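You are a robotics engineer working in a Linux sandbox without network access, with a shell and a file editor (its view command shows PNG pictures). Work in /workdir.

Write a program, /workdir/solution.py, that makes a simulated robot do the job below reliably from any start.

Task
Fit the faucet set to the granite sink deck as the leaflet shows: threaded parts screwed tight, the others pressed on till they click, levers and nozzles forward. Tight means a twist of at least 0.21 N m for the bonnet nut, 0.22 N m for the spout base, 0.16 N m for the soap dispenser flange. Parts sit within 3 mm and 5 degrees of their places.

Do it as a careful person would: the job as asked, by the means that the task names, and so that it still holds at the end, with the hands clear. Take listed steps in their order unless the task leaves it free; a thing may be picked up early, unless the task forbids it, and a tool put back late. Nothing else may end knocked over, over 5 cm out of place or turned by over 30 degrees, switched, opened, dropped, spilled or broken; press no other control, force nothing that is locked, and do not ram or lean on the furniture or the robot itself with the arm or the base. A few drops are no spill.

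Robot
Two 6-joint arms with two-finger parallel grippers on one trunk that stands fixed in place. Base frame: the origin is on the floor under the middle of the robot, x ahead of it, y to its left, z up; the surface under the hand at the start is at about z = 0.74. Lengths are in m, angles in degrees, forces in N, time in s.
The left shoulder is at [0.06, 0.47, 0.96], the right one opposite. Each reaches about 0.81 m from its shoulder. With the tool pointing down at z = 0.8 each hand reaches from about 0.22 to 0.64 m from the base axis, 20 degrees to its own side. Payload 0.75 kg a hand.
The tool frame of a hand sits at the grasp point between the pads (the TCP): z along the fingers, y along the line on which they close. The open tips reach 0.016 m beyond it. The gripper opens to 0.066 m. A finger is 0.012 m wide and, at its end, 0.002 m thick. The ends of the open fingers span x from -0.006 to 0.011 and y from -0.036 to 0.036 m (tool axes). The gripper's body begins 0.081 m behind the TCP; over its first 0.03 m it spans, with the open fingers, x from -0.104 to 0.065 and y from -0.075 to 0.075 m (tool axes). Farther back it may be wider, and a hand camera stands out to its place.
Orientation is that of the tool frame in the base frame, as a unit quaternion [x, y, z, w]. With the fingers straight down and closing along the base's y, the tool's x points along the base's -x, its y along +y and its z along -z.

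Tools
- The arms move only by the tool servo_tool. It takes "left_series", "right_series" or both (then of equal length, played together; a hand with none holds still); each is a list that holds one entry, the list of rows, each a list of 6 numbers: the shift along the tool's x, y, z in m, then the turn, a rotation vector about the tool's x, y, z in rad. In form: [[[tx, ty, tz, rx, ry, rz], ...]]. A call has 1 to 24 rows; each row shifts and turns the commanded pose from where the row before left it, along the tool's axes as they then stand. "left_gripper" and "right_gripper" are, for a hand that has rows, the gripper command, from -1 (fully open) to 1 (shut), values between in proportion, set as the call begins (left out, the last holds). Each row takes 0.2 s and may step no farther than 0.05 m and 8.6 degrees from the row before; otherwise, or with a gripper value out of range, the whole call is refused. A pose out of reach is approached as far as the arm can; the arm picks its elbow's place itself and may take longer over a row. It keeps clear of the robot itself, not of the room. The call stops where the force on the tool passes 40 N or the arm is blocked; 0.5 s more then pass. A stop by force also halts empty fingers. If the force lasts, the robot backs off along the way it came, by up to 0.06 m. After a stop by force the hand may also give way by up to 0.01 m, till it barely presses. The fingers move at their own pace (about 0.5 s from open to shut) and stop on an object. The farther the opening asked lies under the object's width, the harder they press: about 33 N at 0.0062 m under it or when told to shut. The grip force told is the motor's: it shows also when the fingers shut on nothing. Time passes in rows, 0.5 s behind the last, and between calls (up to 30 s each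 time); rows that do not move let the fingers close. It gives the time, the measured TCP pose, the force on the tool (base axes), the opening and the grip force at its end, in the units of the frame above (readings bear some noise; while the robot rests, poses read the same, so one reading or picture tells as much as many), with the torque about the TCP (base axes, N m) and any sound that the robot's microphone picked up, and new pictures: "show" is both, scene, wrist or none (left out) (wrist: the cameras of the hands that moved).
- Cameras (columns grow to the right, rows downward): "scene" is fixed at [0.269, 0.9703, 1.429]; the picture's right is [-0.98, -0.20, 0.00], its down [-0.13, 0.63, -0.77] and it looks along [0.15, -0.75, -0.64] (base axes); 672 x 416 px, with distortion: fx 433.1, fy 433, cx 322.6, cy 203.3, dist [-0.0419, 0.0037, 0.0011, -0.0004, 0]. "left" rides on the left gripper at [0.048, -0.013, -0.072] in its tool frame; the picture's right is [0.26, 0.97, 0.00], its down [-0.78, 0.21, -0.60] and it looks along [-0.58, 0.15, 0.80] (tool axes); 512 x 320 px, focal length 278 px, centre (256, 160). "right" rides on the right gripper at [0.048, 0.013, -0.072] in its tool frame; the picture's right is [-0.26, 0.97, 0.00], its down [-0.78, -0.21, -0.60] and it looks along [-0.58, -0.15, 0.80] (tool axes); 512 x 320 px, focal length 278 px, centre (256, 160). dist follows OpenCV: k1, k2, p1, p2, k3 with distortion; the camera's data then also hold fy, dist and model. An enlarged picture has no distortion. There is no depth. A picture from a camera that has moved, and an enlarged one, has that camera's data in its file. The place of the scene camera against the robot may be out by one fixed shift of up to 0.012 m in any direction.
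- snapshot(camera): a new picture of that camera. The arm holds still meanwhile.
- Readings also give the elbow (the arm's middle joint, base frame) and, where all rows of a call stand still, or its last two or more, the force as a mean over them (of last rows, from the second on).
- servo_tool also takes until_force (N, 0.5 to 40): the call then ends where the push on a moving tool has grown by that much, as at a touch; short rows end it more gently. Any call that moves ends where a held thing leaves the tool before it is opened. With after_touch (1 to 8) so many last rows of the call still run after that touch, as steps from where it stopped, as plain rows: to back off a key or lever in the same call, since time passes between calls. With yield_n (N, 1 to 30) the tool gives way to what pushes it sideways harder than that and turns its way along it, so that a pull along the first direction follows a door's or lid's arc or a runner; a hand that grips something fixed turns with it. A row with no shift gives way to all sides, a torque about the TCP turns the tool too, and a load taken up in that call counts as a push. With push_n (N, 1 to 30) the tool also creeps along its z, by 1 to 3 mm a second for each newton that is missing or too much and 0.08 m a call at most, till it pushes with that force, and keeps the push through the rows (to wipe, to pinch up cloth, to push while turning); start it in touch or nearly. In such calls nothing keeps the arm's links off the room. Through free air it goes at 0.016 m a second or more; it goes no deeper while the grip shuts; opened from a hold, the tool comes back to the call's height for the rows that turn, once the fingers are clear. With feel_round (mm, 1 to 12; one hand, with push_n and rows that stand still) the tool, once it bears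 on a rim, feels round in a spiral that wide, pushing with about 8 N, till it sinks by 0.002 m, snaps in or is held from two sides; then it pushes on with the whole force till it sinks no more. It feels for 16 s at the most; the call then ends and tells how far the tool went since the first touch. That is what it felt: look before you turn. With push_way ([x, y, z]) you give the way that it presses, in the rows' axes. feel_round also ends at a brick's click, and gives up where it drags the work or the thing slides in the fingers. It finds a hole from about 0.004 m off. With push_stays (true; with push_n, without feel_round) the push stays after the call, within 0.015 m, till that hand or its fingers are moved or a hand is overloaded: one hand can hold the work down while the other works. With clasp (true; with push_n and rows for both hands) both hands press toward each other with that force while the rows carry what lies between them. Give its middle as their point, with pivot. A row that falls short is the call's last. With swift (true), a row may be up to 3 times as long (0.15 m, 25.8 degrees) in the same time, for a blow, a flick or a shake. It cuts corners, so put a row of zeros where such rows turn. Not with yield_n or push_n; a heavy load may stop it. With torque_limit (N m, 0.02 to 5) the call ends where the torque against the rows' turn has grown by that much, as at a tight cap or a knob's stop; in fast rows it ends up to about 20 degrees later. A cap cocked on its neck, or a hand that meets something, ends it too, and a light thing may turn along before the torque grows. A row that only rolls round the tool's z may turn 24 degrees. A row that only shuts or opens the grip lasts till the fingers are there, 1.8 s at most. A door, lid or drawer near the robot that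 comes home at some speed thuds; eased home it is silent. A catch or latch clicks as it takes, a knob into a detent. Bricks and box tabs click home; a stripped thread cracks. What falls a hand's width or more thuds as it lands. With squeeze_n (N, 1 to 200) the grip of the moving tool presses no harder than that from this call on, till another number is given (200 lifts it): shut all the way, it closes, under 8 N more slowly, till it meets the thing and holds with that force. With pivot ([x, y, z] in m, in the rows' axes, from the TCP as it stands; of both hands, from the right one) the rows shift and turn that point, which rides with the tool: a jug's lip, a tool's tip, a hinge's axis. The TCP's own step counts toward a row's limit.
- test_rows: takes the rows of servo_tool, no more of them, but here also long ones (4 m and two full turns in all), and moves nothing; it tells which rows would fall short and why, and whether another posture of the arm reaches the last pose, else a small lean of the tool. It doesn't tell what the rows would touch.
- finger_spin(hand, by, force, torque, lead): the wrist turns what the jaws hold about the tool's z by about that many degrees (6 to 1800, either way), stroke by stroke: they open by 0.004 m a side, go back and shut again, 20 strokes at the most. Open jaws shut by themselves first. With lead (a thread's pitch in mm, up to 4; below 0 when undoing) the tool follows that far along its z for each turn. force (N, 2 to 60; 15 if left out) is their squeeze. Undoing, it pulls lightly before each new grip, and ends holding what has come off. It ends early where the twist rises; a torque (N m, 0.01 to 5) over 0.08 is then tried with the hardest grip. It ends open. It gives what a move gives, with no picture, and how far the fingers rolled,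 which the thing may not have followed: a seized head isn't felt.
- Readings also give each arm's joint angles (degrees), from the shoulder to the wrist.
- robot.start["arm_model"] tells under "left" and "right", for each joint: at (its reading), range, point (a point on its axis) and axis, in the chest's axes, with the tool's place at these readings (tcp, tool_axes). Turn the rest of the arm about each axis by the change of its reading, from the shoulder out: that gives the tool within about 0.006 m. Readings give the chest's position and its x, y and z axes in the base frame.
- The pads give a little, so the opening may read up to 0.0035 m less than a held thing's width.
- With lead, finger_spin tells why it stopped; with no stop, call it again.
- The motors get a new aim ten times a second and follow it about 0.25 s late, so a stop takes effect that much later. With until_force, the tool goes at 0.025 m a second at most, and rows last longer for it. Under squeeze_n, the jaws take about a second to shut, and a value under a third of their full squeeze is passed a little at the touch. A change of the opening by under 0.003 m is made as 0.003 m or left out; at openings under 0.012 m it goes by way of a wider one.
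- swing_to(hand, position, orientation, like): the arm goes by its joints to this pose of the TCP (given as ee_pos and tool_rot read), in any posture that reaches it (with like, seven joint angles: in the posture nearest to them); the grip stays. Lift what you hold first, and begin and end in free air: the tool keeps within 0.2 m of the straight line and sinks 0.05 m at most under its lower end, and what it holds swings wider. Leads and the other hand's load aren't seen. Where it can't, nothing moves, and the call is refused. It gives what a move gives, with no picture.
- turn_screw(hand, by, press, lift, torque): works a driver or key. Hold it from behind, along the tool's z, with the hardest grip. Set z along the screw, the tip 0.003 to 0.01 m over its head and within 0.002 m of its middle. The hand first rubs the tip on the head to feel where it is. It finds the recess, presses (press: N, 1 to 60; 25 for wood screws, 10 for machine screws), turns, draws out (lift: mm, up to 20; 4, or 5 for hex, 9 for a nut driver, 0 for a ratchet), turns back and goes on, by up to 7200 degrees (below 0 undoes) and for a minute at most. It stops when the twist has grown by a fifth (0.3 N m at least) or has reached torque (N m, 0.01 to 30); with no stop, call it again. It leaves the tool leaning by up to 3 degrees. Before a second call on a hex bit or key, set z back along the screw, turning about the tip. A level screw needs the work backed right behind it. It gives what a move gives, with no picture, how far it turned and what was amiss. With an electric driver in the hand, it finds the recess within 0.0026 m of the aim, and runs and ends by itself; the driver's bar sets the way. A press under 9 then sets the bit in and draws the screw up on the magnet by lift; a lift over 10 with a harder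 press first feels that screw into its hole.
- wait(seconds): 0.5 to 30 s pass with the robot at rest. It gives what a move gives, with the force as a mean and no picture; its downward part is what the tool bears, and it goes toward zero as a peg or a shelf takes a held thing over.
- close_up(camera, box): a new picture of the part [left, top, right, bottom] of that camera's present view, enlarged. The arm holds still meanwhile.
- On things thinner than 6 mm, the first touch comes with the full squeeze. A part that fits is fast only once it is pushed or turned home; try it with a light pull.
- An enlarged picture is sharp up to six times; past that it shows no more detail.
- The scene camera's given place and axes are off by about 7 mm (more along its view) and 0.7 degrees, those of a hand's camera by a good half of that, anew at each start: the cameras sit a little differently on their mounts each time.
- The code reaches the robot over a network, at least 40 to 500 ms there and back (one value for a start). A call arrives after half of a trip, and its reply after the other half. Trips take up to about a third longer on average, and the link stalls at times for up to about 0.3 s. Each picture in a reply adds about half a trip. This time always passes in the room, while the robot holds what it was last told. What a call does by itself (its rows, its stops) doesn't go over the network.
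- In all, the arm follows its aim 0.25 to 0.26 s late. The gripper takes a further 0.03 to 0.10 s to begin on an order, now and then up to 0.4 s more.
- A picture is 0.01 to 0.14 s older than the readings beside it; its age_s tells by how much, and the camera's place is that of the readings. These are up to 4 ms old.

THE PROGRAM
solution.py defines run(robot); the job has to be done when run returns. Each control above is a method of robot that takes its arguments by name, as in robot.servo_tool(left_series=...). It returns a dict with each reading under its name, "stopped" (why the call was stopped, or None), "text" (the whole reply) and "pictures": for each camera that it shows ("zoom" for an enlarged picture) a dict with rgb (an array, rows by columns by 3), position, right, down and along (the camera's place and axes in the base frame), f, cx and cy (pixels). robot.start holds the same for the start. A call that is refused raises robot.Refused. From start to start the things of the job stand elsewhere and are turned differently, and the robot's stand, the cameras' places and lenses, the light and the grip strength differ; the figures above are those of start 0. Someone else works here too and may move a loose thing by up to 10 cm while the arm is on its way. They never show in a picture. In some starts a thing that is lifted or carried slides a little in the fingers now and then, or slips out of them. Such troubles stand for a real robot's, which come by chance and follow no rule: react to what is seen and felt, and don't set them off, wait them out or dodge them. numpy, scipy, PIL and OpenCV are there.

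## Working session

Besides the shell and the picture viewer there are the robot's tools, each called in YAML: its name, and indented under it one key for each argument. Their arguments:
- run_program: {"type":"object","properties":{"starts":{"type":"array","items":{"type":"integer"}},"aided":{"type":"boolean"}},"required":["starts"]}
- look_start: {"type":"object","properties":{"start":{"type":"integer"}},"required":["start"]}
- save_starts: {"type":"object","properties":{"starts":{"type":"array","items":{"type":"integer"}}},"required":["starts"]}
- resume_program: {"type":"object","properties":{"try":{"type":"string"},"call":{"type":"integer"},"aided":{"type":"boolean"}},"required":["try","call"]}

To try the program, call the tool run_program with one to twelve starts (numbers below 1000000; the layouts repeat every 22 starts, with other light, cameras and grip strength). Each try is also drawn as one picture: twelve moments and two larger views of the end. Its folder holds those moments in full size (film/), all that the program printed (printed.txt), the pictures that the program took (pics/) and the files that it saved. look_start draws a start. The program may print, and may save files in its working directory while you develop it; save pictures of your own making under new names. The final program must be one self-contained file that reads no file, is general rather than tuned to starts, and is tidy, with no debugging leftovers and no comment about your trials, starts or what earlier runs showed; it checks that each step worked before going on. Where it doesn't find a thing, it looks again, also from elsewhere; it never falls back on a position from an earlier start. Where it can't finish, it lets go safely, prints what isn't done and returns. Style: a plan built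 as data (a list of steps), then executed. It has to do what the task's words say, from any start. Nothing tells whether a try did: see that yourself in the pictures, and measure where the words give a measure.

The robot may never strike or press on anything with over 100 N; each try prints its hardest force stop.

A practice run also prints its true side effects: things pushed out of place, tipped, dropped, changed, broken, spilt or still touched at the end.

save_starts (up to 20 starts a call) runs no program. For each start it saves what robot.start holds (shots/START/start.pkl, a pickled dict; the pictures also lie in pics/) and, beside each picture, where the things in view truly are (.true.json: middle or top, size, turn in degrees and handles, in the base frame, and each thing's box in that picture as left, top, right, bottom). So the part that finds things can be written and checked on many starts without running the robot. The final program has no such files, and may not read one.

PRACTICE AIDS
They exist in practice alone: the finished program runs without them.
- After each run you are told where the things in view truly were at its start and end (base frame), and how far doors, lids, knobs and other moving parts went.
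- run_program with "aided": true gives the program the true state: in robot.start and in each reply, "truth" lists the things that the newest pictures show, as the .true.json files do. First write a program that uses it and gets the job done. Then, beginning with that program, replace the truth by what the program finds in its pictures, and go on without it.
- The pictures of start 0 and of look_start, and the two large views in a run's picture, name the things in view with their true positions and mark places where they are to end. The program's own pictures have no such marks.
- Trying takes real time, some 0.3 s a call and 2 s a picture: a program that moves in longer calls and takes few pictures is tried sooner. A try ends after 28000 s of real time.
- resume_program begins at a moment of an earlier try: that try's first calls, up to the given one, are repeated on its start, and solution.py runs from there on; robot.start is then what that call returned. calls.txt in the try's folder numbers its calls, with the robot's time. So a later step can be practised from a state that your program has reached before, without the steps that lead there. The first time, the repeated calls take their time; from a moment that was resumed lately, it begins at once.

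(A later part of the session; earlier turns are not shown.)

```bash
cd /workdir; cat src/45_find.py src/50_grasp.py src/60_route.py
```

```text
# ---------------------------------------------------------------- finding things

MERIT = operator.itemgetter(0)


class Overview:
    """Level edges at each height over the table, as a map fused from many views."""

    CELL, CORNER, SIZE = 2 * MM, np.array([0.14, -0.7]), (380, 780)

    def __init__(self, views, table):
        self.table, self.levels, self.layers = table, {}, []
        for view in views:
            along_x, along_y, floor = gradients(view.rgb)
            field = edge_field(along_x, along_y, 1.5 * floor) @ [1, 1j]
            rays = view.rays(np.indices(view.size).T)
            slope = -unit(rays)[..., 2]
            weight = view.clear * (slope > 0.5) * slope ** 4 / (view.eye[2] - table) ** 2
            tangents = 1j * np.sqrt(field)
            across = np.cross(rays, np.dstack([tangents.real, tangents.imag]) @ view.pose[:3, :2].T)[..., :2] @ [1, 1j]
            field = weight * np.abs(field) * np.exp(2j * np.angle(across))
            self.layers.append((view, cv2.GaussianBlur(np.dstack([field.real, field.imag, weight]), (0, 0), 0.6).astype(np.float16)))

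    def blot_out(self, things):
        """Leaves out all that shows these things or is hidden by them."""
        self.levels = {}
        for (view, layer), thing in itertools.product(self.layers, things):
            pixels, depth = view.project(apply(thing.pose, thing.shape.sparse))
            if (depth > 0.05).any():
                outline = cv2.convexHull(pixels[depth > 0.05].astype(np.int32))
                layer[cv2.fillConvexPoly(np.zeros(layer.shape[:2], np.uint8), outline, 1) > 0] = 0

    def level(self, index):
        """The map at a height of so many cells, as two planes like those of edge_field."""
        if index not in self.levels:
            total = np.zeros(self.SIZE + (3,), np.float32)
            plane = np.array([[0, self.CELL, self.CORNER[0]], [self.CELL, 0, self.CORNER[1]], [0, 0, self.table + index * self.CELL], [0, 0, 1]])
            for view, layer in self.layers:
                lens = np.array([[view.focal, 0, view.centre[0], 0], [0, view.focal, view.centre[1], 0], [0, 0, 1, 0]])
                total += cv2.warpPerspective(layer.astype(np.float32), lens @ inverse(view.pose) @ plane, self.SIZE[::-1], flags=cv2.WARP_INVERSE_MAP | 1)
            self.levels[index] = np.moveaxis(total[..., :2] / (total[..., 2:] + 3), -1, 0).copy()
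        return self.levels[index]

    def search(self, shape, poses, count):
        """The best places for a shape, each in the best of several poses about the origin of the table."""
        best, choice = np.zeros(self.SIZE, np.float32), np.zeros(self.SIZE, int)
        for number, pose in enumerate(poses):
            index = shape.outline(apply(inverse(pose), np.array([[0, 0, 0.2 + 4 * shape.radius]]))[0])
            index = np.random.default_rng(0).permutation(index[np.abs(shape.tangents[index] @ pose[2, :3]) < 0.5])[:110]
            cells = np.rint(apply(pose, shape.points[index]) / self.CELL).astype(int)
            ways = -(shape.tangents[index] @ pose[:2, :3].T @ [1, 1j]) ** 2 / len(index)
            pad = np.abs(cells[:, :2]).max(0)
            score = np.zeros(self.SIZE - 2 * pad, np.float32)
            for (x, y, z), way in zip(cells + [*pad, 0], ways):
                for plane, factor in zip(self.level(z), (way.real, way.imag)):
                    cv2.scaleAdd(plane[x:x + len(score), y:y + score.shape[1]], factor, score, score)
            score = np.pad(score, np.c_[pad, pad])
            choice[score > best] = number
            best = np.maximum(best, score)
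        peaks = np.argwhere((best == ndimage.maximum_filter(best, 11)) & (best > 0))
        return [shift(*self.CORNER + np.array([x, y]) * self.CELL, self.table) @ poses[choice[x, y]]
                for x, y in peaks[np.argsort(-best[tuple(peaks.T)])[:count]]]


def turned(shape, pose, period=2 * math.pi):
    """A pose at all headings within a period, in steps that move the shape by a few millimetres."""
    return list(turn(2, np.linspace(0, period, int(period * shape.radius / (4.4 * MM)) + 1, endpoint=False)) @ pose)


def best_views(views, points, others, count):
    """The views that show the points most fully and from nearest."""
    points = points[::len(points) // 40 + 1]
    merits = np.array([view.shows(points).mean() ** 2 / np.linalg.norm(view.eye - points.mean(0)) for view in views])
    for index in np.argsort(-merits)[:2 * count]:
        merits[index] *= views[index].shows(points, others).mean() / max(views[index].shows(points).mean(), 0.01)
    return [views[index] for index in np.argsort(-merits)[:count] if merits[index] > 0]


def colour_match(shape, pose, views, others):
    """From -1 to 1: how far the coloured faces have the colour of their finish."""
    verdicts = []
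    for view in views:
        points = apply(pose, shape.surface)
        index = np.flatnonzero((shape.finishes != "chrome") & ((shape.normals @ pose[:3, :3].T * unit(view.eye - points)).sum(1) > 0.4))
        index = index[::len(index) // 300 + 1]
        index = index[view.shows(points[index], [(shape, pose), *others])]
        red, green, blue = view.rgb[tuple(np.rint(view.project(points[index])[0]).astype(int).T[::-1])].T + 8.0
        tests = {"black": green < 95, "white": (green > 115) & (np.abs(np.log(red / blue)) < 0.45), "brass": red > 1.55 * blue,
                 "red": red > 1.3 * green, "blue": blue > 1.15 * green}
        verdicts += [(finish, test) for finish, passed in tests.items() for test in passed[shape.finishes[index] == finish]]
    shares = [np.mean([test for finish, test in verdicts if finish == name]) for name in {finish for finish, _ in verdicts}]
    return 2 * np.mean(shares) - 1 if shares else 0.0


def confirm(shape, pose, views, spread, others=(), count=7):
    """Fits a pose to the best of many views, and returns how well its edges and colours match there, and the pose."""
    views = best_views(views, apply(pose, shape.points), others, count)
    pose, _ = refine(shape, pose, views, spread, others=others, grains=(1.2, 0.8))
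    seen = sightings(shape, pose, views, 0.8 * MM, others)
    match = np.average([s.rate(pose[None])[0] for s in seen], weights=[s.share / s.grain ** 2 for s in seen]) if seen else 0.0
    return match * (1 + 0.35 * colour_match(shape, pose, views, others) if isinstance(shape, Shape) else 1), pose
# ---------------------------------------------------------------- grasps

SPINS = np.arange(0, 360, 5) * DEG
PITCHES = np.arange(-175, 181, 5) * DEG


@dataclass(frozen=True)
class Grip:
    """A round or hexagonal stretch of a part's axis that the fingers may close on (mm, degrees)."""
    low: float
    high: float
    width: float
    opening: float = 0.0
    sides: int = 0
    cost: float = 0.0
    shut: float = 0.0
    depth: float = 9.0
    steepest: float = 62.0

    @property
    def gap(self):
        return min((self.opening or self.width + 16) * MM, GRIP_OPEN)

    def poses(self):
        """Tool poses in the part's frame, by spin about the stretch and pitch from its top."""
        length, pitch = self.high - self.low, PITCHES
        pad_z = 16.5 - np.minimum(min(length / 2, self.depth), max(self.depth, 9) - 3 * np.sin(pitch) ** 2)
        pad_x = 3 + np.clip(2 * np.sin(2 * pitch), -1, 1) * max(0, 5 - length / 3)
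        corners = (16.5 - pad_z) * -np.cos(pitch) - (np.array([[-2], [8]]) - pad_x) * np.sin(pitch)
        middle = (self.low + self.high) / 2
        height = np.where(np.cos(pitch) > 0, np.maximum(middle, self.low - corners.min(0)), np.minimum(middle, self.high - corners.max(0)))
        return turn(2, SPINS)[:, None] @ shift(z=height * MM) @ hand_down(0, pitch) @ shift(-pad_x * MM, 0, -pad_z * MM)


GRIPS = {
    "gasket": [Grip(-2, 5, 52, 66, shut=50), Grip(0, 3, 52, 66, cost=1, shut=50)],
    "cartridge": [Grip(27, 36, 12.6, 30)],
    "spout base": [Grip(14, 34, 36)],
    "nut": [Grip(2.5, 15, 32, sides=6)],
    "escutcheon": [Grip(10, 29, 45.5)],
    "lever": [Grip(14, 30, 27), Grip(20, 30, 27, cost=0.3)],
    "button": [Grip(10, 17, 22, 36)],
    "cap": [Grip(2.5, 15, 35.4)],
    "cover": [Grip(27, 51, 41)],
    "flange": [Grip(9, 22, 31)],
    "holder": [Grip(23, 40, 32)],
    "pump": [Grip(53.5, 61, 22, 32), Grip(63, 78, 7, 17, cost=0.3, depth=5), Grip(30, 50, 12, 22, cost=0.3),
             Grip(53.5, 61, 22, 31, cost=1.5, depth=3), Grip(30, 50, 12, 21, cost=1.5, depth=2.7)],
    "pump head": [Grip(3, 20, 23)],
    "sprayer": [Grip(34, 58, 24), Grip(60, 80, 25.5, cost=0.1), Grip(88, 106, 26.8, cost=0.2)],
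    "spout": [Grip(low, low + 20, 20, 38, cost=low / 100, depth=12, steepest=82) for low in (52, 72, 92, 112)],
}
# The top faces that the fingertips can press on: inner and outer radius, and height (mm).
TOPS = {"lever": (4.5, 12, 32), "button": (0, 10, 18.5), "cap": (0, 16, 16), "cover": (0, 16, 57.5), "holder": (11.7, 15.4, 40),
        "pump head": (0, 10, 22)}
KEYED = ("lever", "pump head", "sprayer", "spout")

# How a part can rest on the table: the lean of its axis and its roll about it (degrees), and how unusual that is.
STANDING, UPSIDE_DOWN = (0, 0, 0), (180, 0, 1)
RESTS = {
    "gasket": [STANDING],
    "cartridge": [STANDING, (79.6, 0, 1)],
    "spout base": [STANDING, (105, 0, 1), UPSIDE_DOWN],
    "nut": [STANDING, (90, 0, 1), UPSIDE_DOWN],
    "escutcheon": [STANDING, (97, 0, 1), UPSIDE_DOWN],
    "lever": [STANDING, (93.5, 82.5, 1), (93.5, -82.5, 1), (174, 0, 1)],
    "button": [STANDING, (45, 0, 1), UPSIDE_DOWN],
    "cap": [STANDING, (90, 0, 1), UPSIDE_DOWN],
    "cover": [STANDING, (90, 0, 0)],
    "flange": [STANDING, (107, 0, 1), UPSIDE_DOWN],
    "holder": [STANDING, (105, 0, 1), (56, 0, 1), UPSIDE_DOWN],
    "pump": [(81, 0, 0)],
    "pump head": [STANDING, (90, 81, 1), (90, -81, 1), UPSIDE_DOWN],
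    "sprayer": [(89, 90, 0), (89, -90, 0)],
    "spout": [(91, 90, 1), (91, -90, 1)],
}


def family(kind):
    """The kind without its colour."""
    return kind.split(" ", 1)[1] if kind.startswith(("red ", "blue ", "hot ", "cold ")) else kind


class Grasps:
    """All the ways to hold one kind of part, as arrays by grip, spin and pitch."""

    def __init__(self, kind, shape, hand):
        self.hand, self.grips, self.keyed = hand, GRIPS[family(kind)], family(kind) in KEYED
        self.round = not self.keyed and not self.grips[0].sides
        self.poses = np.array([grip.poses() for grip in self.grips])
        self.rests = rest_poses(kind, shape)
        self.costs = np.zeros(self.poses.shape[:3])
        room = ndimage.distance_transform_edt(~np.pad(shape.solid, 14)) * shape.cell
        for grip, poses, costs in zip(self.grips, self.poses, self.costs):
            costs += grip.cost
            if kind == "spout":
                costs += np.where(np.abs(np.cos(SPINS)) < 0.6, (np.cos(SPINS) / 0.3) ** 2, np.inf)[:, None]
            if grip.sides:
                costs[np.abs(wrap(SPINS - math.pi / 2, 2 * math.pi / grip.sides)) > DEG] = np.inf
            points = np.vstack([hand.points(gap) - [0, 0, back] for gap in ((grip.width + 7) * MM, grip.gap) for back in (0, 15 * MM)])
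            needed = np.tile(np.array([0.5, 0.5, 6])[hand.margins] * MM, 4)
            for spin in range(len(SPINS)) if self.keyed else [slice(None)]:
                cells = np.clip(shape.cells(apply(poses[spin if self.keyed else 0], points)) + 14, 0, np.array(room.shape) - 1)
                costs[spin] += np.where((room[tuple(np.moveaxis(cells, -1, 0))] < needed).any(-1), np.inf, 0)

    def rate(self, arm, pose, relief, budget=np.inf, any_spin=False):
        """Cost of each grasp for a part at this pose: infinite where the arm can't take and lift it within the budget."""
        costs = self.costs.min(1, keepdims=True) + 0 * self.poses[..., 0, 0] if any_spin else self.costs.copy()
        costs[-self.poses[..., :3, 2] @ pose[2, :3] < math.cos(self.grips[0].steepest * DEG)] = np.inf
        index = costs < budget
        costs[index] += posture_costs(arm, pose @ self.poses[index])
        for k, grip in enumerate(self.grips):
            for gap, dip in ((grip.gap, 3.5 * MM), (grip.width * MM, 0.5 * MM)):
                for index in np.array_split(np.argwhere((costs < budget)[k]), 6):
                    points = apply(pose @ self.poses[(k, *index.T)], self.hand.points(gap))
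                    costs[(k, *index.T)] += relief.crowding(points, self.hand.margins, dip) / 2
        return np.where(costs < budget, costs, np.inf)

    def shared(self, costs):
        """A round part may be turned in the hand at no cost, so any spin counts for all."""
        return costs if self.keyed else np.broadcast_to(costs.min(1, keepdims=True), costs.shape)


def posture_costs(arm, tools):
    """Infinite where the arm can't stand at the tool pose and just above it; else low for an easy posture."""
    q, above = arm.solve(tools), arm.solve(shift(z=0.05) @ tools)
    wrist = tools[..., :3, 3] - arm.hand * tools[..., :3, 2]
    fine = arm.comfortable(q) & arm.comfortable(above) & (wrist[..., 0] > 0.16) & (np.abs(q[..., 3] - above[..., 3]) < 40 * DEG)
    bend, kink = np.minimum(q[..., 2], above[..., 2]) - arm.crank, np.minimum(np.abs(q[..., 4]), np.abs(above[..., 4]))
    cost = (((tools[..., 2, 0] + 0.35) / 0.6) ** 2 + (tools[..., 2, 1] / 0.5) ** 2 + (22 * DEG / bend) ** 3 + (27 * DEG / kink) ** 3
            + (q[..., 3] / (100 * DEG)) ** 4 + (q[..., 5] / (140 * DEG)) ** 4)
    return np.where(fine, cost, np.inf)


def rest_poses(kind, shape):
    """The poses in which a part lies on the plane z = 0 with its middle over the origin, each with how unusual it is."""
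    poses = []
    for lean, roll, oddness in RESTS[family(kind)]:
        pose = turn(1, lean * DEG) @ turn(2, roll * DEG)
        middle = apply(pose, shape.middle[None])[0]
        poses.append((shift(-middle[0], -middle[1], -apply(pose, shape.points)[:, 2].min()) @ pose, oddness))
    return poses
# ---------------------------------------------------------------- routes

DETOUR = 2.5
HOPELESS = 60


@dataclass
class Move:
    """Take a part with this arm and grasp, and bring it to the pose."""
    cost: float
    arm: Arm
    grip: Grip
    grasp: np.ndarray
    pose: np.ndarray
    final: bool

    def __lt__(self, other):
        return self.cost < other.cost


def stroke_costs(costs, steps):
    """Cost of starting at each spin and turning clockwise by so many steps of spin."""
    return np.mean([np.roll(costs, k, 1) for k in range(steps + 1)], 0)


class Router:
    """Chooses the arm and grasp that get a part to its goal, if need be by way of a free spot on the table."""

    def __init__(self, scene, arms):
        self.scene, self.arms, self.known = scene, arms, {}

    def grasps(self, thing):
        if thing.kind not in self.known:
            self.known[thing.kind] = Grasps(thing.kind, thing.shape, self.scene.hand)
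        return self.known[thing.kind]

    def best(self, grasps, arm, taking, leaving, pose, final):
        """The cheapest move, given the costs of the grasps at both ends."""
        total = taking + grasps.shared(leaving)
        grip, spin, pitch = np.unravel_index(total.argmin(), total.shape)
        if not grasps.keyed:
            pose = pose @ turn(2, SPINS[leaving[grip, :, pitch].argmin()] - SPINS[spin])
        return Move(total.min(), arm, grasps.grips[grip], grasps.poses[grip, spin, pitch], pose, final)

    def spots(self, relief, radius):
        """Free places among the things on the table, the roomiest first."""
        area = ConvexHull(self.scene.area).equations
        grid = np.stack(np.meshgrid(np.arange(0.27, 0.6, 0.006), np.arange(-0.5, 0.5, 0.006)), -1).reshape(-1, 2)
        grid = grid[(grid @ area[:, :2].T + area[:, 2] < -radius).all(1)]
        room = cv2.distanceTransform((relief.maps[0] < relief.table).astype(np.uint8), cv2.DIST_L2, 5)[relief.cells(grid)] * relief.CELL
        spots = []
        for index in np.argsort(np.abs(grid[:, 1]) / 6 - np.minimum(room, radius + 0.04)):
            if room[index] > radius and all(np.linalg.norm(grid[index] - spot) > 0.045 for spot in spots):
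                spots.append(grid[index])
        return spots[:24]

    def onward(self, grasps, pose, relief, finishing, budget):
        """Cost of taking a part up again from this pose and getting it home."""
        upright = pose[2, 2] > 0.99 and grasps.round
        return min((grasps.rate(arm, pose, relief, budget - grasps.shared(costs), upright) + grasps.shared(costs)).min()
                   for arm, costs in finishing.items())

    def next_move(self, thing, goal, threaded=False):
        for caution in (1.0, 0.33, 0.0):
            move = self.search(thing, goal, threaded, self.scene.relief(thing, caution))
            if move.cost < HOPELESS:
                return move
        raise Failed(f"there is no way to bring the {thing.kind}")

    def search(self, thing, goal, threaded, relief):
        grasps = self.grasps(thing)
        taking = {arm: grasps.rate(arm, thing.pose, relief) for arm in self.arms}
        fitting = {arm: grasps.rate(arm, goal, relief, any_spin=not grasps.keyed) for arm in self.arms}
        if threaded:
            fitting = {arm: np.minimum(stroke_costs(costs, 12), stroke_costs(costs, 6) + 1.5) for arm, costs in fitting.items()}
        best = min(self.best(grasps, arm, taking[arm], fitting[arm], goal, True) for arm in self.arms)
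        best.cost, finishing = min(best.cost, HOPELESS), dict(fitting)
        for angle in np.arange(-160, 181, 20) * DEG if thing.kind == "sprayer" else ():
            pose, detour = goal @ turn(2, angle), DETOUR + abs(angle)
            for arm in self.arms:
                leaving = grasps.rate(arm, pose, relief, best.cost - detour) + detour
                finishing[arm] = np.minimum(finishing[arm], leaving)
                best = min(best, self.best(grasps, arm, taking[arm], leaving, pose, True))
        least = DETOUR + 1 + sum(min(costs.min() for costs in end.values()) for end in (taking, finishing))
        for pose, detour in self.stopovers(thing, relief):
            if best.cost <= least:
                break
            for arm in self.arms:
                budget = best.cost - detour - min(costs.min() for costs in finishing.values()) - grasps.shared(taking[arm])
                leaving = grasps.rate(arm, shift(z=2.5 * MM) @ pose, relief, budget, grasps.round)
                move = self.best(grasps, arm, taking[arm], leaving + detour, pose, False)
                if move < best:
                    progress = angle_between(thing.pose[:3, 2], UP) - angle_between(pose[:3, 2], UP)
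                    move.cost += min(self.onward(grasps, pose, relief, finishing, best.cost - move.cost), 30 - 5 * progress)
                    best = min(best, move)
        return best

    def next_turn(self, thing, goal):
        """The move that turns a part in its seat as far as it can towards its goal."""
        grasps, relief, moves = self.grasps(thing), self.scene.relief(thing), []
        angle = heading(inverse(thing.pose) @ goal)
        for arm in self.arms:
            worst = grasps.rate(arm, thing.pose, relief)
            for turned in np.linspace(0, angle, int(abs(angle) / (15 * DEG)) + 2)[1:]:
                pose = thing.pose @ turn(2, turned)
                worst = np.maximum(worst, grasps.rate(arm, pose, relief, np.where(np.isfinite(worst), np.inf, 0)))
                moves.append(self.best(grasps, arm, worst, 10 * abs(angle - turned), pose, True))
        if min(moves).cost > HOPELESS:
            raise Failed(f"there is no way to turn the {thing.kind}")
        return min(moves)

    def regrasp(self, thing, threaded):
        """The move that takes hold of a part where it is."""
        grasps, relief, moves = self.grasps(thing), self.scene.relief(thing), []
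        for arm in self.arms:
            costs = grasps.rate(arm, thing.pose, relief)
            if threaded:
                costs += stroke_costs(grasps.rate(arm, thing.pose, relief, any_spin=True), 6)
            moves.append(self.best(grasps, arm, costs, 0 * np.isfinite(costs), thing.pose, True))
        if min(moves).cost > HOPELESS:
            raise Failed(f"there is no way to take hold of the {thing.kind}")
        return min(moves)

    def push_on(self, thing):
        """The move that sets the fingertips on a part's top, as upright as can be."""
        inner, outer, height = TOPS[family(thing.kind)]
        grip, relief, moves = Grip(height, height, 0, inner + outer - 2), self.scene.relief(thing), []
        grasps = (turn(2, SPINS)[:, None] @ shift(z=height * MM) @ hand_down(0, PITCHES[np.abs(PITCHES) < 50 * DEG])).reshape(-1, 4, 4)
        grasps = grasps @ shift(-3 * MM, 0, -16.5 * MM)
        tools = thing.pose @ grasps
        shared = relief.crowding(apply(tools, self.scene.hand.points(grip.gap)), self.scene.hand.margins) + 30 * (1 + grasps[:, 2, 2])
        for arm in self.arms:
            costs = shared + posture_costs(arm, tools)
            moves.append(Move(costs.min(), arm, grip, grasps[costs.argmin()], thing.pose, True))
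        if min(moves).cost > HOPELESS:
            raise Failed(f"there is no way to press on the {thing.kind}")
        return min(moves)

    def aside(self, arm, thing, hold):
        """A pose on the table at which an arm can leave the part that it holds, else the one where it took it."""
        relief, hand, options = self.scene.relief(thing), self.scene.hand, [(HOPELESS, thing.pose)]
        for pose, detour in self.stopovers(thing, relief):
            poses = pose @ turn(2, [0] if self.grasps(thing).keyed else SPINS[::3])
            tools = shift(z=2.5 * MM) @ poses @ inverse(hold)
            costs = detour + posture_costs(arm, tools) + relief.crowding(apply(tools, hand.points(arm.gap + 0.012)), hand.margins)
            options.append((costs.min(), poses[costs.argmin()]))
        return min(options, key=MERIT)[1]

    def stopovers(self, thing, relief):
        """Poses in which a part can be left on the table and taken anew, with the cost of doing so."""
        grasps = self.grasps(thing)
        for spot in self.spots(relief, 0.02):
            for rest, oddness in grasps.rests:
                for yaw in SPINS[::6] if grasps.keyed or abs(rest[2, 2]) < 0.99 else [0] if grasps.round else SPINS[:12:3]:
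                    pose = shift(*spot, self.scene.table) @ turn(2, yaw) @ rest
                    if not relief.touches(apply(pose, thing.shape.sparse), 2).any():
                        yield pose, DETOUR + 2 * oddness
```

```bash
cd /workdir; cat src/70_work.py src/72_survey.py src/75_plan.py
```

```text
# ---------------------------------------------------------------- handling parts

LIFTS = np.array([25, 50, 90, 140, 200, 260]) * MM
FOUND = 0.25
PADS = shift(3 * MM, 0, 9 * MM)


def corners(shape):
    return np.array(list(itertools.product(*zip(shape.low, shape.high))))


class Handler:
    """Moves one arm at a time, takes parts and lets go of them."""

    def __init__(self, robot):
        self.arms = [Arm(robot, "left"), Arm(robot, "right")]
        self.scene = Scene()
        self.router = Router(self.scene, self.arms)
        self.arm = None
        self.load = self.hold = self.grip = None

    # -- getting about

    def use(self, arm):
        if self.arm is not arm:
            self.park()
        self.arm = arm

    def park(self):
        self.travel(shift(0.22, 0.55 * self.arm.side, 1.12) @ hand_down(0, 0))

    def clear(self, path, relief, margin=3):
        """Whether the hand and its load keep clear of all things along a path of joint vectors."""
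        points = self.scene.hand.points(self.arm.gap)
        if self.load:
            points = np.vstack([points, apply(self.hold, self.load.shape.sparse)])
        else:
            points = np.vstack([points, self.scene.hand.points((1 - self.arm.grip) / 2 * GRIP_OPEN)[:-len(self.scene.hand.body)]])
        points = apply(self.arm.chain(path)[-1], points)
        return (points[..., 2].min() > relief.table + relief.margins[margin] and points[..., 0].min() > 0.02
                and not relief.touches(points, margin).any())

    def column(self, q, relief):
        """Joint vectors that lift the hand from q stage by stage, drawn towards the shoulder as far as the reach demands."""
        arm, stages, drawn = self.arm, [q], 0.0
        tool = arm.chain(q)[-1]
        inward = unit((arm.shoulder - tool[:3, 3]) * [1, 1, 0])
        for lift in LIFTS:
            draws = drawn + np.arange(0, 0.1, 0.005)
            options = arm.solve(shift(*(lift * UP + draws[:, None] * inward).T) @ tool, stages[-1])
            fine = np.flatnonzero(arm.reaches(options))
            if not len(fine) or self.clear(stages[-1][None], relief, 1) and not self.clear(np.linspace(stages[-1], options[fine[0]], 4), relief, 0):
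                break
            stages, drawn = stages + [options[fine[0]]], draws[fine[0]]
        return stages

    def way_to(self, start, end, relief):
        """Via points that go up from the start, across and down to the end; None if there are none."""
        ups, downs = self.column(start, relief), self.column(end, relief)
        for i, j in sorted(itertools.product(range(len(ups)), range(len(downs))), key=sum):
            near = np.abs(ups[i] - downs[j]).max() < 15 * DEG
            if self.clear(np.linspace(ups[i], downs[j], 8 if near else 30), relief, 2 if near else 3):
                return ups[1:i + 1] + ups[i:i + 1] * (i > 0) + downs[j:j + 1] * (j > 0) + downs[j::-1]
        return None

    def travel(self, tool, **options):
        arm, relief = self.arm, self.scene.relief(self.load)
        end = arm.solve(tool)
        if np.isnan(end).any():
            raise Failed("out of reach")
        if not arm.aim_known:
            arm.swing(arm.goal)
        vias = self.way_to(arm.goal, end, relief)
        if vias is None:
            home = arm.solve(shift(0.3, 0.25 * arm.side, 1.1) @ hand_down(-0.5 * arm.side, 0.2))
            halves = self.way_to(arm.goal, home, relief), self.way_to(home, end, relief)
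            if None in halves:
                raise Failed("no free way")
            vias = halves[0] + halves[1]
        arm.trim = np.zeros(3)
        arm.play(arm.legs(vias), **options)
        self.feel_load()
        if arm.cut_short:
            raise Lost("the arm was stopped on its way")

    def standoff(self, tool):
        """The tool pose drawn back along the fingers until the hand is clear of all things."""
        relief = self.scene.relief()
        for distance in (0.025, 0.04, 0.06, 0.08, 0.11):
            back = tool @ shift(z=-distance)
            if self.clear(self.arm.solve(back, self.arm.solve(tool))[None], relief, 2):
                break
        return back

    # -- looking

    def lookout(self, tool, points, blockers=(), rises=(30, 50, 70, 100), margin=3):
        """A tool pose near the given one from which the camera sees the points past the fingers and the load."""
        arm, relief = self.arm, self.scene.relief(self.load)
        view = arm.sample.with_gap(arm.gap if self.load else (1 - arm.grip) / 2 * GRIP_OPEN)
        back = unit(tool[:3, 0] * [1, 1, 0])
        offsets = np.array(list(itertools.product(range(-45, 130, 15), range(-30, 35, 15), rises))) * MM
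        offsets = offsets @ [back, np.cross(UP, back), UP]
        tools = shift(*offsets.T) @ tool
        merits = np.array([view.within(view.tool @ inverse(moved)).shows(points).mean() for moved in tools])
        merits -= 4 * np.linalg.norm(offsets, axis=1)
        best, best_merit = None, -np.inf
        for moved, merit in zip(tools[np.argsort(-merits)], np.sort(merits)[::-1]):
            q = arm.solve(moved)
            if merit > best_merit and arm.comfortable(q) and self.clear(q[None], relief, margin):
                in_front = list(blockers) + ([(self.load.shape, moved @ self.hold)] if self.load else [])
                merit = view.within(view.tool @ inverse(moved)).shows(points, in_front).mean() - 4 * np.linalg.norm((moved - tool)[:3, 3])
                best, best_merit = (moved, merit) if merit > best_merit else (best, best_merit)
        if best is None:
            raise Failed("no place to look from")
        return best

    def look_at(self, thing, tool):
        """A view of the thing from near a tool pose."""
        points = apply(thing.pose, thing.shape.sparse)
        self.arm.set_gap(GRIP_OPEN)
        self.travel(self.lookout(tool, points[::len(points) // 60 + 1]), show="wrist")
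        return self.arm.view()

    def sight(self, thing, view):
        """Corrects the pose of a resting thing."""
        lean = 0.2 if thing.pose[2, 2] > 0.999 and thing.kind != "spout" else 1.5
        pose, score = locate(thing.shape, thing.pose, [view], (3.5, 3.5, 1.2, lean, lean, 5),
                             others=self.scene.around(thing.middle, thing))
        if score < FOUND:
            raise Lost(f"the {thing.kind} is not where it was")
        thing.pose = pose

    def measure_hold(self):
        """Finds how the load lies in the fingers."""
        arm, shape = self.arm, self.load.shape
        view = arm.view().enlarged(apply(arm.pose @ self.hold, corners(shape)))
        views = [view.within(view.tool)]
        kept, kept_score = locate(shape, self.hold, views, (1.2, 0.4, 1.2, 1, 1.5, 1), PADS)
        slid, slid_score = locate(shape, self.hold, views, (3.5, 0.4, 3.5, 1.5, 7, 2), PADS)
        self.hold = slid if slid_score > kept_score + 0.06 else kept
        if max(kept_score, slid_score) < FOUND:
            raise Failed(f"the {self.load.kind} lies badly in the fingers")

    def feel_load(self):
        if self.load and self.arm.gap < max(self.grip.width - 6, 2) * MM:
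            kind, self.load = self.load.kind, None
            raise Lost(f"the {kind} is not in the fingers")

    # -- taking and letting go

    def aim_at(self, thing, move):
        """Looks at a thing from near the grasp; returns False if it has shifted so far that the move has to be planned anew."""
        self.use(move.arm)
        planned = thing.pose @ move.grasp
        self.sight(thing, self.look_at(thing, planned))
        return np.linalg.norm((thing.pose @ move.grasp - planned)[:3, 3]) < 5 * MM

    def grab(self, thing, move):
        arm, tool = self.arm, thing.pose @ move.grasp
        arm.set_gap(move.grip.gap)
        self.travel(self.standoff(tool))
        arm.approach(tool, tool[:3, 2])
        if arm.cut_short or (arm.target - arm.pose)[:3, 3] @ tool[:3, 2] > 5 * MM:
            raise Lost(f"the fingers met something on their way to the {thing.kind}")
        arm.fingers(move.grip.shut * MM)
        self.load, self.hold, self.grip = thing, inverse(arm.pose) @ thing.pose, move.grip
        self.hold[1, 3] = inverse(move.grasp)[1, 3]
        self.feel_load()

    def lift(self):
        self.arm.glide(shift(z=0.048) @ self.arm.target, step=0.008, show="wrist")
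        self.feel_load()
        self.measure_hold()

    def let_go(self):
        arm = self.arm
        self.load.pose, self.load = arm.pose @ self.hold, None
        arm.fingers(self.grip.gap)
        if not arm.aim_known:
            arm.swing(arm.q)
        arm.glide(self.standoff(arm.target), step=0.008)

    def set_down(self, pose):
        thing, tool = self.load, pose @ inverse(self.hold)
        self.travel(shift(z=0.03) @ tool)
        self.arm.approach(shift(z=-MM) @ tool, -UP)
        self.let_go()
        thing.pose = shift(*((thing.pose - pose)[:3, 3] * [1, 1, 0])) @ pose
# ---------------------------------------------------------------- surveying the table

HEADROOM = 0.215
RECOGNISED = 0.27


class Surveyor(Handler):
    """Looks over the whole table, and finds the deck and the parts."""

    def __init__(self, robot):
        super().__init__(robot)
        self.random = np.random.default_rng(0)

    def home(self, step):
        return self.scene.first("deck").pose @ shift(0, STATIONS[step.station] * MM, step.seat * MM)

    def outlooks(self, arm, targets, tilts, sweep):
        """Tool poses high over the table from which the camera looks at the targets, as far as the arm can take them."""
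        count = len(targets)
        tools = hand_down(self.random.uniform(-sweep, sweep, count) * DEG, self.random.uniform(*tilts, count) * DEG)
        tools = tools @ turn(0, self.random.uniform(-15, 15, count) * DEG)
        cameras, body = tools @ inverse(arm.sample.tool) @ arm.sample.pose, apply(tools, self.scene.hand.points(GRIP_OPEN))
        sight = unit(cameras[:, :3, 2] - 0.15 * cameras[:, :3, 1])
        distance = (HEADROOM + 0.025 + cameras[:, 2, 3] - body[..., 2].min(1)) / np.maximum(-sight[:, 2], 0.1)
        places = targets - distance[:, None] * sight - cameras[:, :3, 3]
        tools = shift(*places.T) @ tools
        q, ahead = arm.solve(tools), body[..., 0] + places[:, :1]
        farthest = np.where(np.abs(places[:, 1] + 0.38) < 0.1, 0.78, 0.68)
        return tools[arm.comfortable(q) & (np.abs(q[:, 0]) < 100 * DEG) & (q[:, 2] < 145 * DEG) & (places[:, 1] * arm.side > -0.12)
                     & (distance < 0.62) & (ahead.max(1) < farthest) & (ahead.min(1) > 0.08)]

    def viewpoints(self, arm, varied):
        """Tool poses that look steeply down on all of an arm's side; if varied, also slanting ones for the calibration."""
        grid = np.array(list(itertools.product(np.arange(0.24, 0.77, 0.04), np.arange(-0.08, 0.7, 0.04) * arm.side, [TABLE])))
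        grid = grid[grid[:, 1] > -0.56]
        chosen = []
        for x, y, tilt in itertools.product((0.38, 0.58), (-0.03, 0.15, 0.33), (-25, 5, 30)) if varied else ():
            chosen += list(self.outlooks(arm, np.tile([x, y * arm.side, TABLE], (150, 1)), (tilt - 14, tilt + 14), 120)[:1])
        offered = np.concatenate([self.outlooks(arm, grid, (-60, 0), 180) for _ in range(6)])
        worth = np.array([arm.sample.within(arm.sample.tool @ inverse(tool)).shows(grid) * unit(tool[:3, 3] + 0.07 * UP - grid)[:, 2] ** 8
                          for tool in [*chosen, *offered]])
        seen, worth = 0.05 + worth[:len(chosen)].sum(0), worth[len(chosen):]
        for _ in range(9 if varied else 13):
            best = np.log(seen + worth).sum(1).argmax()
            chosen.append(offered[best])
            seen, worth[best] = seen + worth[best], 0
        return chosen

    def tour(self, varied=False):
        """Views of the whole table from both hands."""
        views = []
        for arm in sorted(self.arms, key=lambda arm: arm is not self.arm):
            self.use(arm)
            arm.set_gap(GRIP_OPEN)
            relief = self.scene.relief()
            tools = [tool for tool in self.viewpoints(arm, varied) if self.clear(arm.solve(tool)[None], relief)]
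            while tools:
                nearest = np.abs(arm.solve(np.array(tools)) - arm.goal).max(1).argmin()
                self.travel(tools.pop(nearest), show="wrist", rest=3)
                views.append(arm.view())
        return views

    def calibrate(self):
        """Finds the errors of the arms and the height of the table; returns the views taken and the points seen in them."""
        calibration, self.scene.table = Calibration(self.arms), TABLE + HEADROOM - 0.02
        for self.arm in self.arms:
            self.park()
        for _ in range(3):
            for view in self.tour(varied=True):
                calibration.add(view)
            if calibration.adjust():
                heights = calibration.points[:, 2] - DECK_HEIGHT
                self.scene.table = np.median(heights[np.abs(heights - TABLE) < 0.014])
                return calibration.views, calibration.points
        raise Failed("the cameras can't be calibrated")

    def find_deck(self, overview, views):
        scene, deck = self.scene, self.scene.shapes["deck"]
        if not scene.things:
            scene.add("deck", np.eye(4))
            for kind, y in STATIONS.items():
                scene.add(kind, shift(y=y * MM))
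        rough = [confirm(deck, pose, views, (3, 3, 1, 0.1, 0.1, 1))
                 for pose in overview.search(deck, turned(deck, shift(z=DECK_HEIGHT), math.pi), 3)]
        moved = max(rough, key=MERIT)[1] @ turn(2, [0, math.pi]) @ inverse(scene.first("deck").pose)
        merit, moved = max((confirm(scene.assembly(), pose, views, (2, 2, 1, 0.01, 0.01, 0.5), count=10) for pose in moved), key=MERIT)
        if merit < RECOGNISED:
            raise Lost("the deck can't be found")
        for thing in scene.on_deck():
            thing.pose = moved @ thing.pose
        scene.table = scene.first("deck").pose[2, 3] - DECK_HEIGHT

    def find_leaflet(self, points):
        """Puts a board through the feature points that rise behind the deck."""
        offsets = points - self.scene.first("deck").middle
        points = near = points[(np.abs(offsets - [0.25, 0, 0.13]) < [0.19, 0.4, 0.15]).all(1)]
        for limit in (0.05, 0.02, 0.008, 0.004):
            if len(near) < 20:
                return
            middle = near.mean(0)
            normal = np.linalg.svd(near - middle, full_matrices=False)[2][2]
            near = points[np.abs((points - middle) @ normal) < limit]
        normal *= np.sign(normal[2])
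        pose = shift(*middle) @ turn(2, math.atan2(-normal[1], -normal[0])) @ turn(1, -math.acos(normal[2]))
        across = np.percentile(apply(inverse(pose), near)[:, 1], [3, 97]).mean()
        self.scene.add("leaflet", pose @ shift((self.scene.table - middle[2]) / pose[2, 0], across), loose=True)

    def candidates(self, kind, overview, oddness):
        """Poses at which a kind of thing may be, each with how unusual it is."""
        shape, found = self.scene.shapes[kind], []
        if kind in ("tray", "stand"):
            return [(pose, 0) for pose in overview.search(shape, turned(shape, np.eye(4), math.pi), 3)]
        if family(kind) in SLOTS:
            holder, x, y, z = SLOTS[family(kind)]
            slots = [thing.pose @ turn(2, end) @ shift(-x * MM, side * MM, z * MM) for thing in self.scene.things if thing.kind == holder
                     for end in (0, math.pi) for side in {y, -y}]
            found = [(slot @ turn(2, yaw * DEG), 0) for slot in slots for yaw in (range(-48, 49, 6) if kind == "spout" else [0])]
        for rest, odd in rest_poses(kind, shape) if oddness or not found else ():
            if odd <= oddness:
                period = 2 * math.pi if family(kind) in KEYED or abs(rest[2, 2]) < 0.99 else math.pi / 3 if kind == "nut" else 0
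                found += [(pose, odd) for pose in overview.search(shape, turned(shape, rest, period), 5)]
        return found

    def recognise(self, wanted, views, offers):
        """Adds the wanted kinds to the scene at the offered (kind, pose, oddness) that match best; returns those still wanted."""
        scene, rated = self.scene, []
        for kind, pose, oddness in offers:
            shape = scene.shapes[kind]
            others = scene.around(apply(pose, shape.middle[None])[0])
            lean = 0.05 if pose[2, 2] > 0.999 and kind != "spout" else 1.5
            fits = [confirm(shape, pose, views, (2.5, 2.5, 1, lean, lean, 4), others)]
            if kind == "sprayer" and fits[0][0] > 0.17:
                fits += [confirm(shape, rolled, views, (3, 3, 1, 6, 6, 4), others) for rolled in fits[0][1] @ turn(2, SPINS[::6])]
            merit, pose = max(fits, key=MERIT)
            rated.append((merit - 0.03 * oddness, oddness, Thing(kind, shape, pose, True)))
        wanted = list(wanted)
        for merit, oddness, thing in sorted(rated, key=MERIT, reverse=True):
            holder, mounted = SLOTS.get(family(thing.kind), [None])[0], oddness > 1
            rivals = [other for other in scene.things if other.kind != holder and (other.loose or not mounted)]
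            if merit > RECOGNISED and thing.kind in wanted and not any(map(thing.overlaps, rivals)):
                wanted.remove(thing.kind)
                scene.things.append(thing)
        return wanted

    def on_station(self, step):
        """Offers of the poses in which a part may have been left on its station."""
        yaws = SPINS[::3] if family(step.part) in KEYED else SPINS[:12:3] if step.part == "nut" else [0]
        return [(step.part, self.home(step) @ shift(z=rise * MM) @ turn(2, yaw), 2)
                for rise in np.arange(0, step.entry - step.seat + 4, 4) for yaw in yaws]

    def find_all(self, views, steps, points=None):
        """Finds the deck, the tray, the stand and the parts for the steps anew; returns the kinds that it could not find."""
        scene, overview, parts = self.scene, Overview(views, self.scene.table), [step.part for step in steps]
        earlier = [(thing.kind, thing.pose, 0) for thing in scene.things if thing.loose and thing.kind in parts]
        scene.things = [thing for thing in scene.things if not thing.loose or thing.kind == "leaflet"]
        self.find_deck(overview, views)
        if points is not None:
            self.find_leaflet(points)
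        self.recognise(["tray", "stand"], views, [(kind, *offer) for kind in ("tray", "stand") for offer in self.candidates(kind, overview, 0)])
        overview.blot_out([thing for thing in scene.things if thing.shape.radius > 0.1])
        parts = self.recognise(parts, views, [offer for offer in earlier if offer[0] != steps[0].part])
        for oddness in (1,) if earlier else (0, 1):
            offers = [(kind, *offer) for kind in sorted(set(parts)) for offer in self.candidates(kind, overview, oddness)]
            offers += [offer for offer in earlier + self.on_station(steps[0]) if offer[0] in parts] if earlier else []
            parts = self.recognise(parts, views, offers)
        return parts

    def survey(self, steps):
        """Looks over the table, and again from other places while a part for the steps is missing."""
        scene = self.scene
        views, points = (self.tour(), None) if scene.things else self.calibrate()
        for _ in range(2):
            if not self.find_all(views, steps, points):
                break
            views, points = views + self.tour(), None
        else:
            self.find_all(views, steps)
        if scene.area is None:
            scene.area = np.vstack([apply(thing.pose, thing.shape.sparse)[:, :2] for thing in scene.things if thing.kind != "sprayer"])
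# ---------------------------------------------------------------- the plan

@dataclass(frozen=True)
class Step:
    """A part and its station, and how it is fastened there.

    Three heights over the deck (mm) tell where the part first meets its seat, how far it slides in under a
    light touch, and where it is home. It is screwed to a twist (N m), or pressed with up to a push (N), till it
    clicks if it has a catch. A part that the fingers can't follow all the way is released over its seat (mm).
    """
    part: str
    station: str
    entry: float
    slides: float
    seat: float
    twist: float = 0.0
    push: float = 33.0
    clicks: bool = False
    release: float = 0.0


PLAN = [
    Step("gasket", "spout stud", 25, 12, 0, push=8, release=5),
    Step("blue cartridge", "cold valve", 22, 18.5, 1),
    Step("red cartridge", "hot valve", 22, 18.5, 1),
    Step("spout base", "spout stud", 25, 8, 3, twist=0.22),
    Step("nut", "cold valve", 25, 21, 13, twist=0.21),
    Step("nut", "hot valve", 25, 21, 13, twist=0.21),
    Step("escutcheon", "cold valve", 29, 0, 0, push=12),
    Step("escutcheon", "hot valve", 29, 0, 0, push=12),
    Step("cold lever", "cold valve", 57, 43, 37, clicks=True),
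    Step("hot lever", "hot valve", 57, 43, 37, clicks=True),
    Step("blue button", "cold valve", 69, 65.5, 62, clicks=True),
    Step("red button", "hot valve", 69, 65.5, 62, clicks=True),
    Step("cap", "air gap body", 34, 28, 22, clicks=True),
    Step("cover", "air gap body", 38, 8, 0, clicks=True),
    Step("flange", "soap stud", 15, 8, 0, twist=0.16),
    Step("holder", "sprayer hole", 0, -8, -14, clicks=True),
    Step("pump", "soap stud", 4, -28, -28, push=10),
    Step("pump head", "soap stud", 50, 45, 39, clicks=True),
    Step("sprayer", "sprayer hole", 26, -4, -4, push=10),
    Step("spout", "spout stud", 43, 19, 14, clicks=True),
]
```

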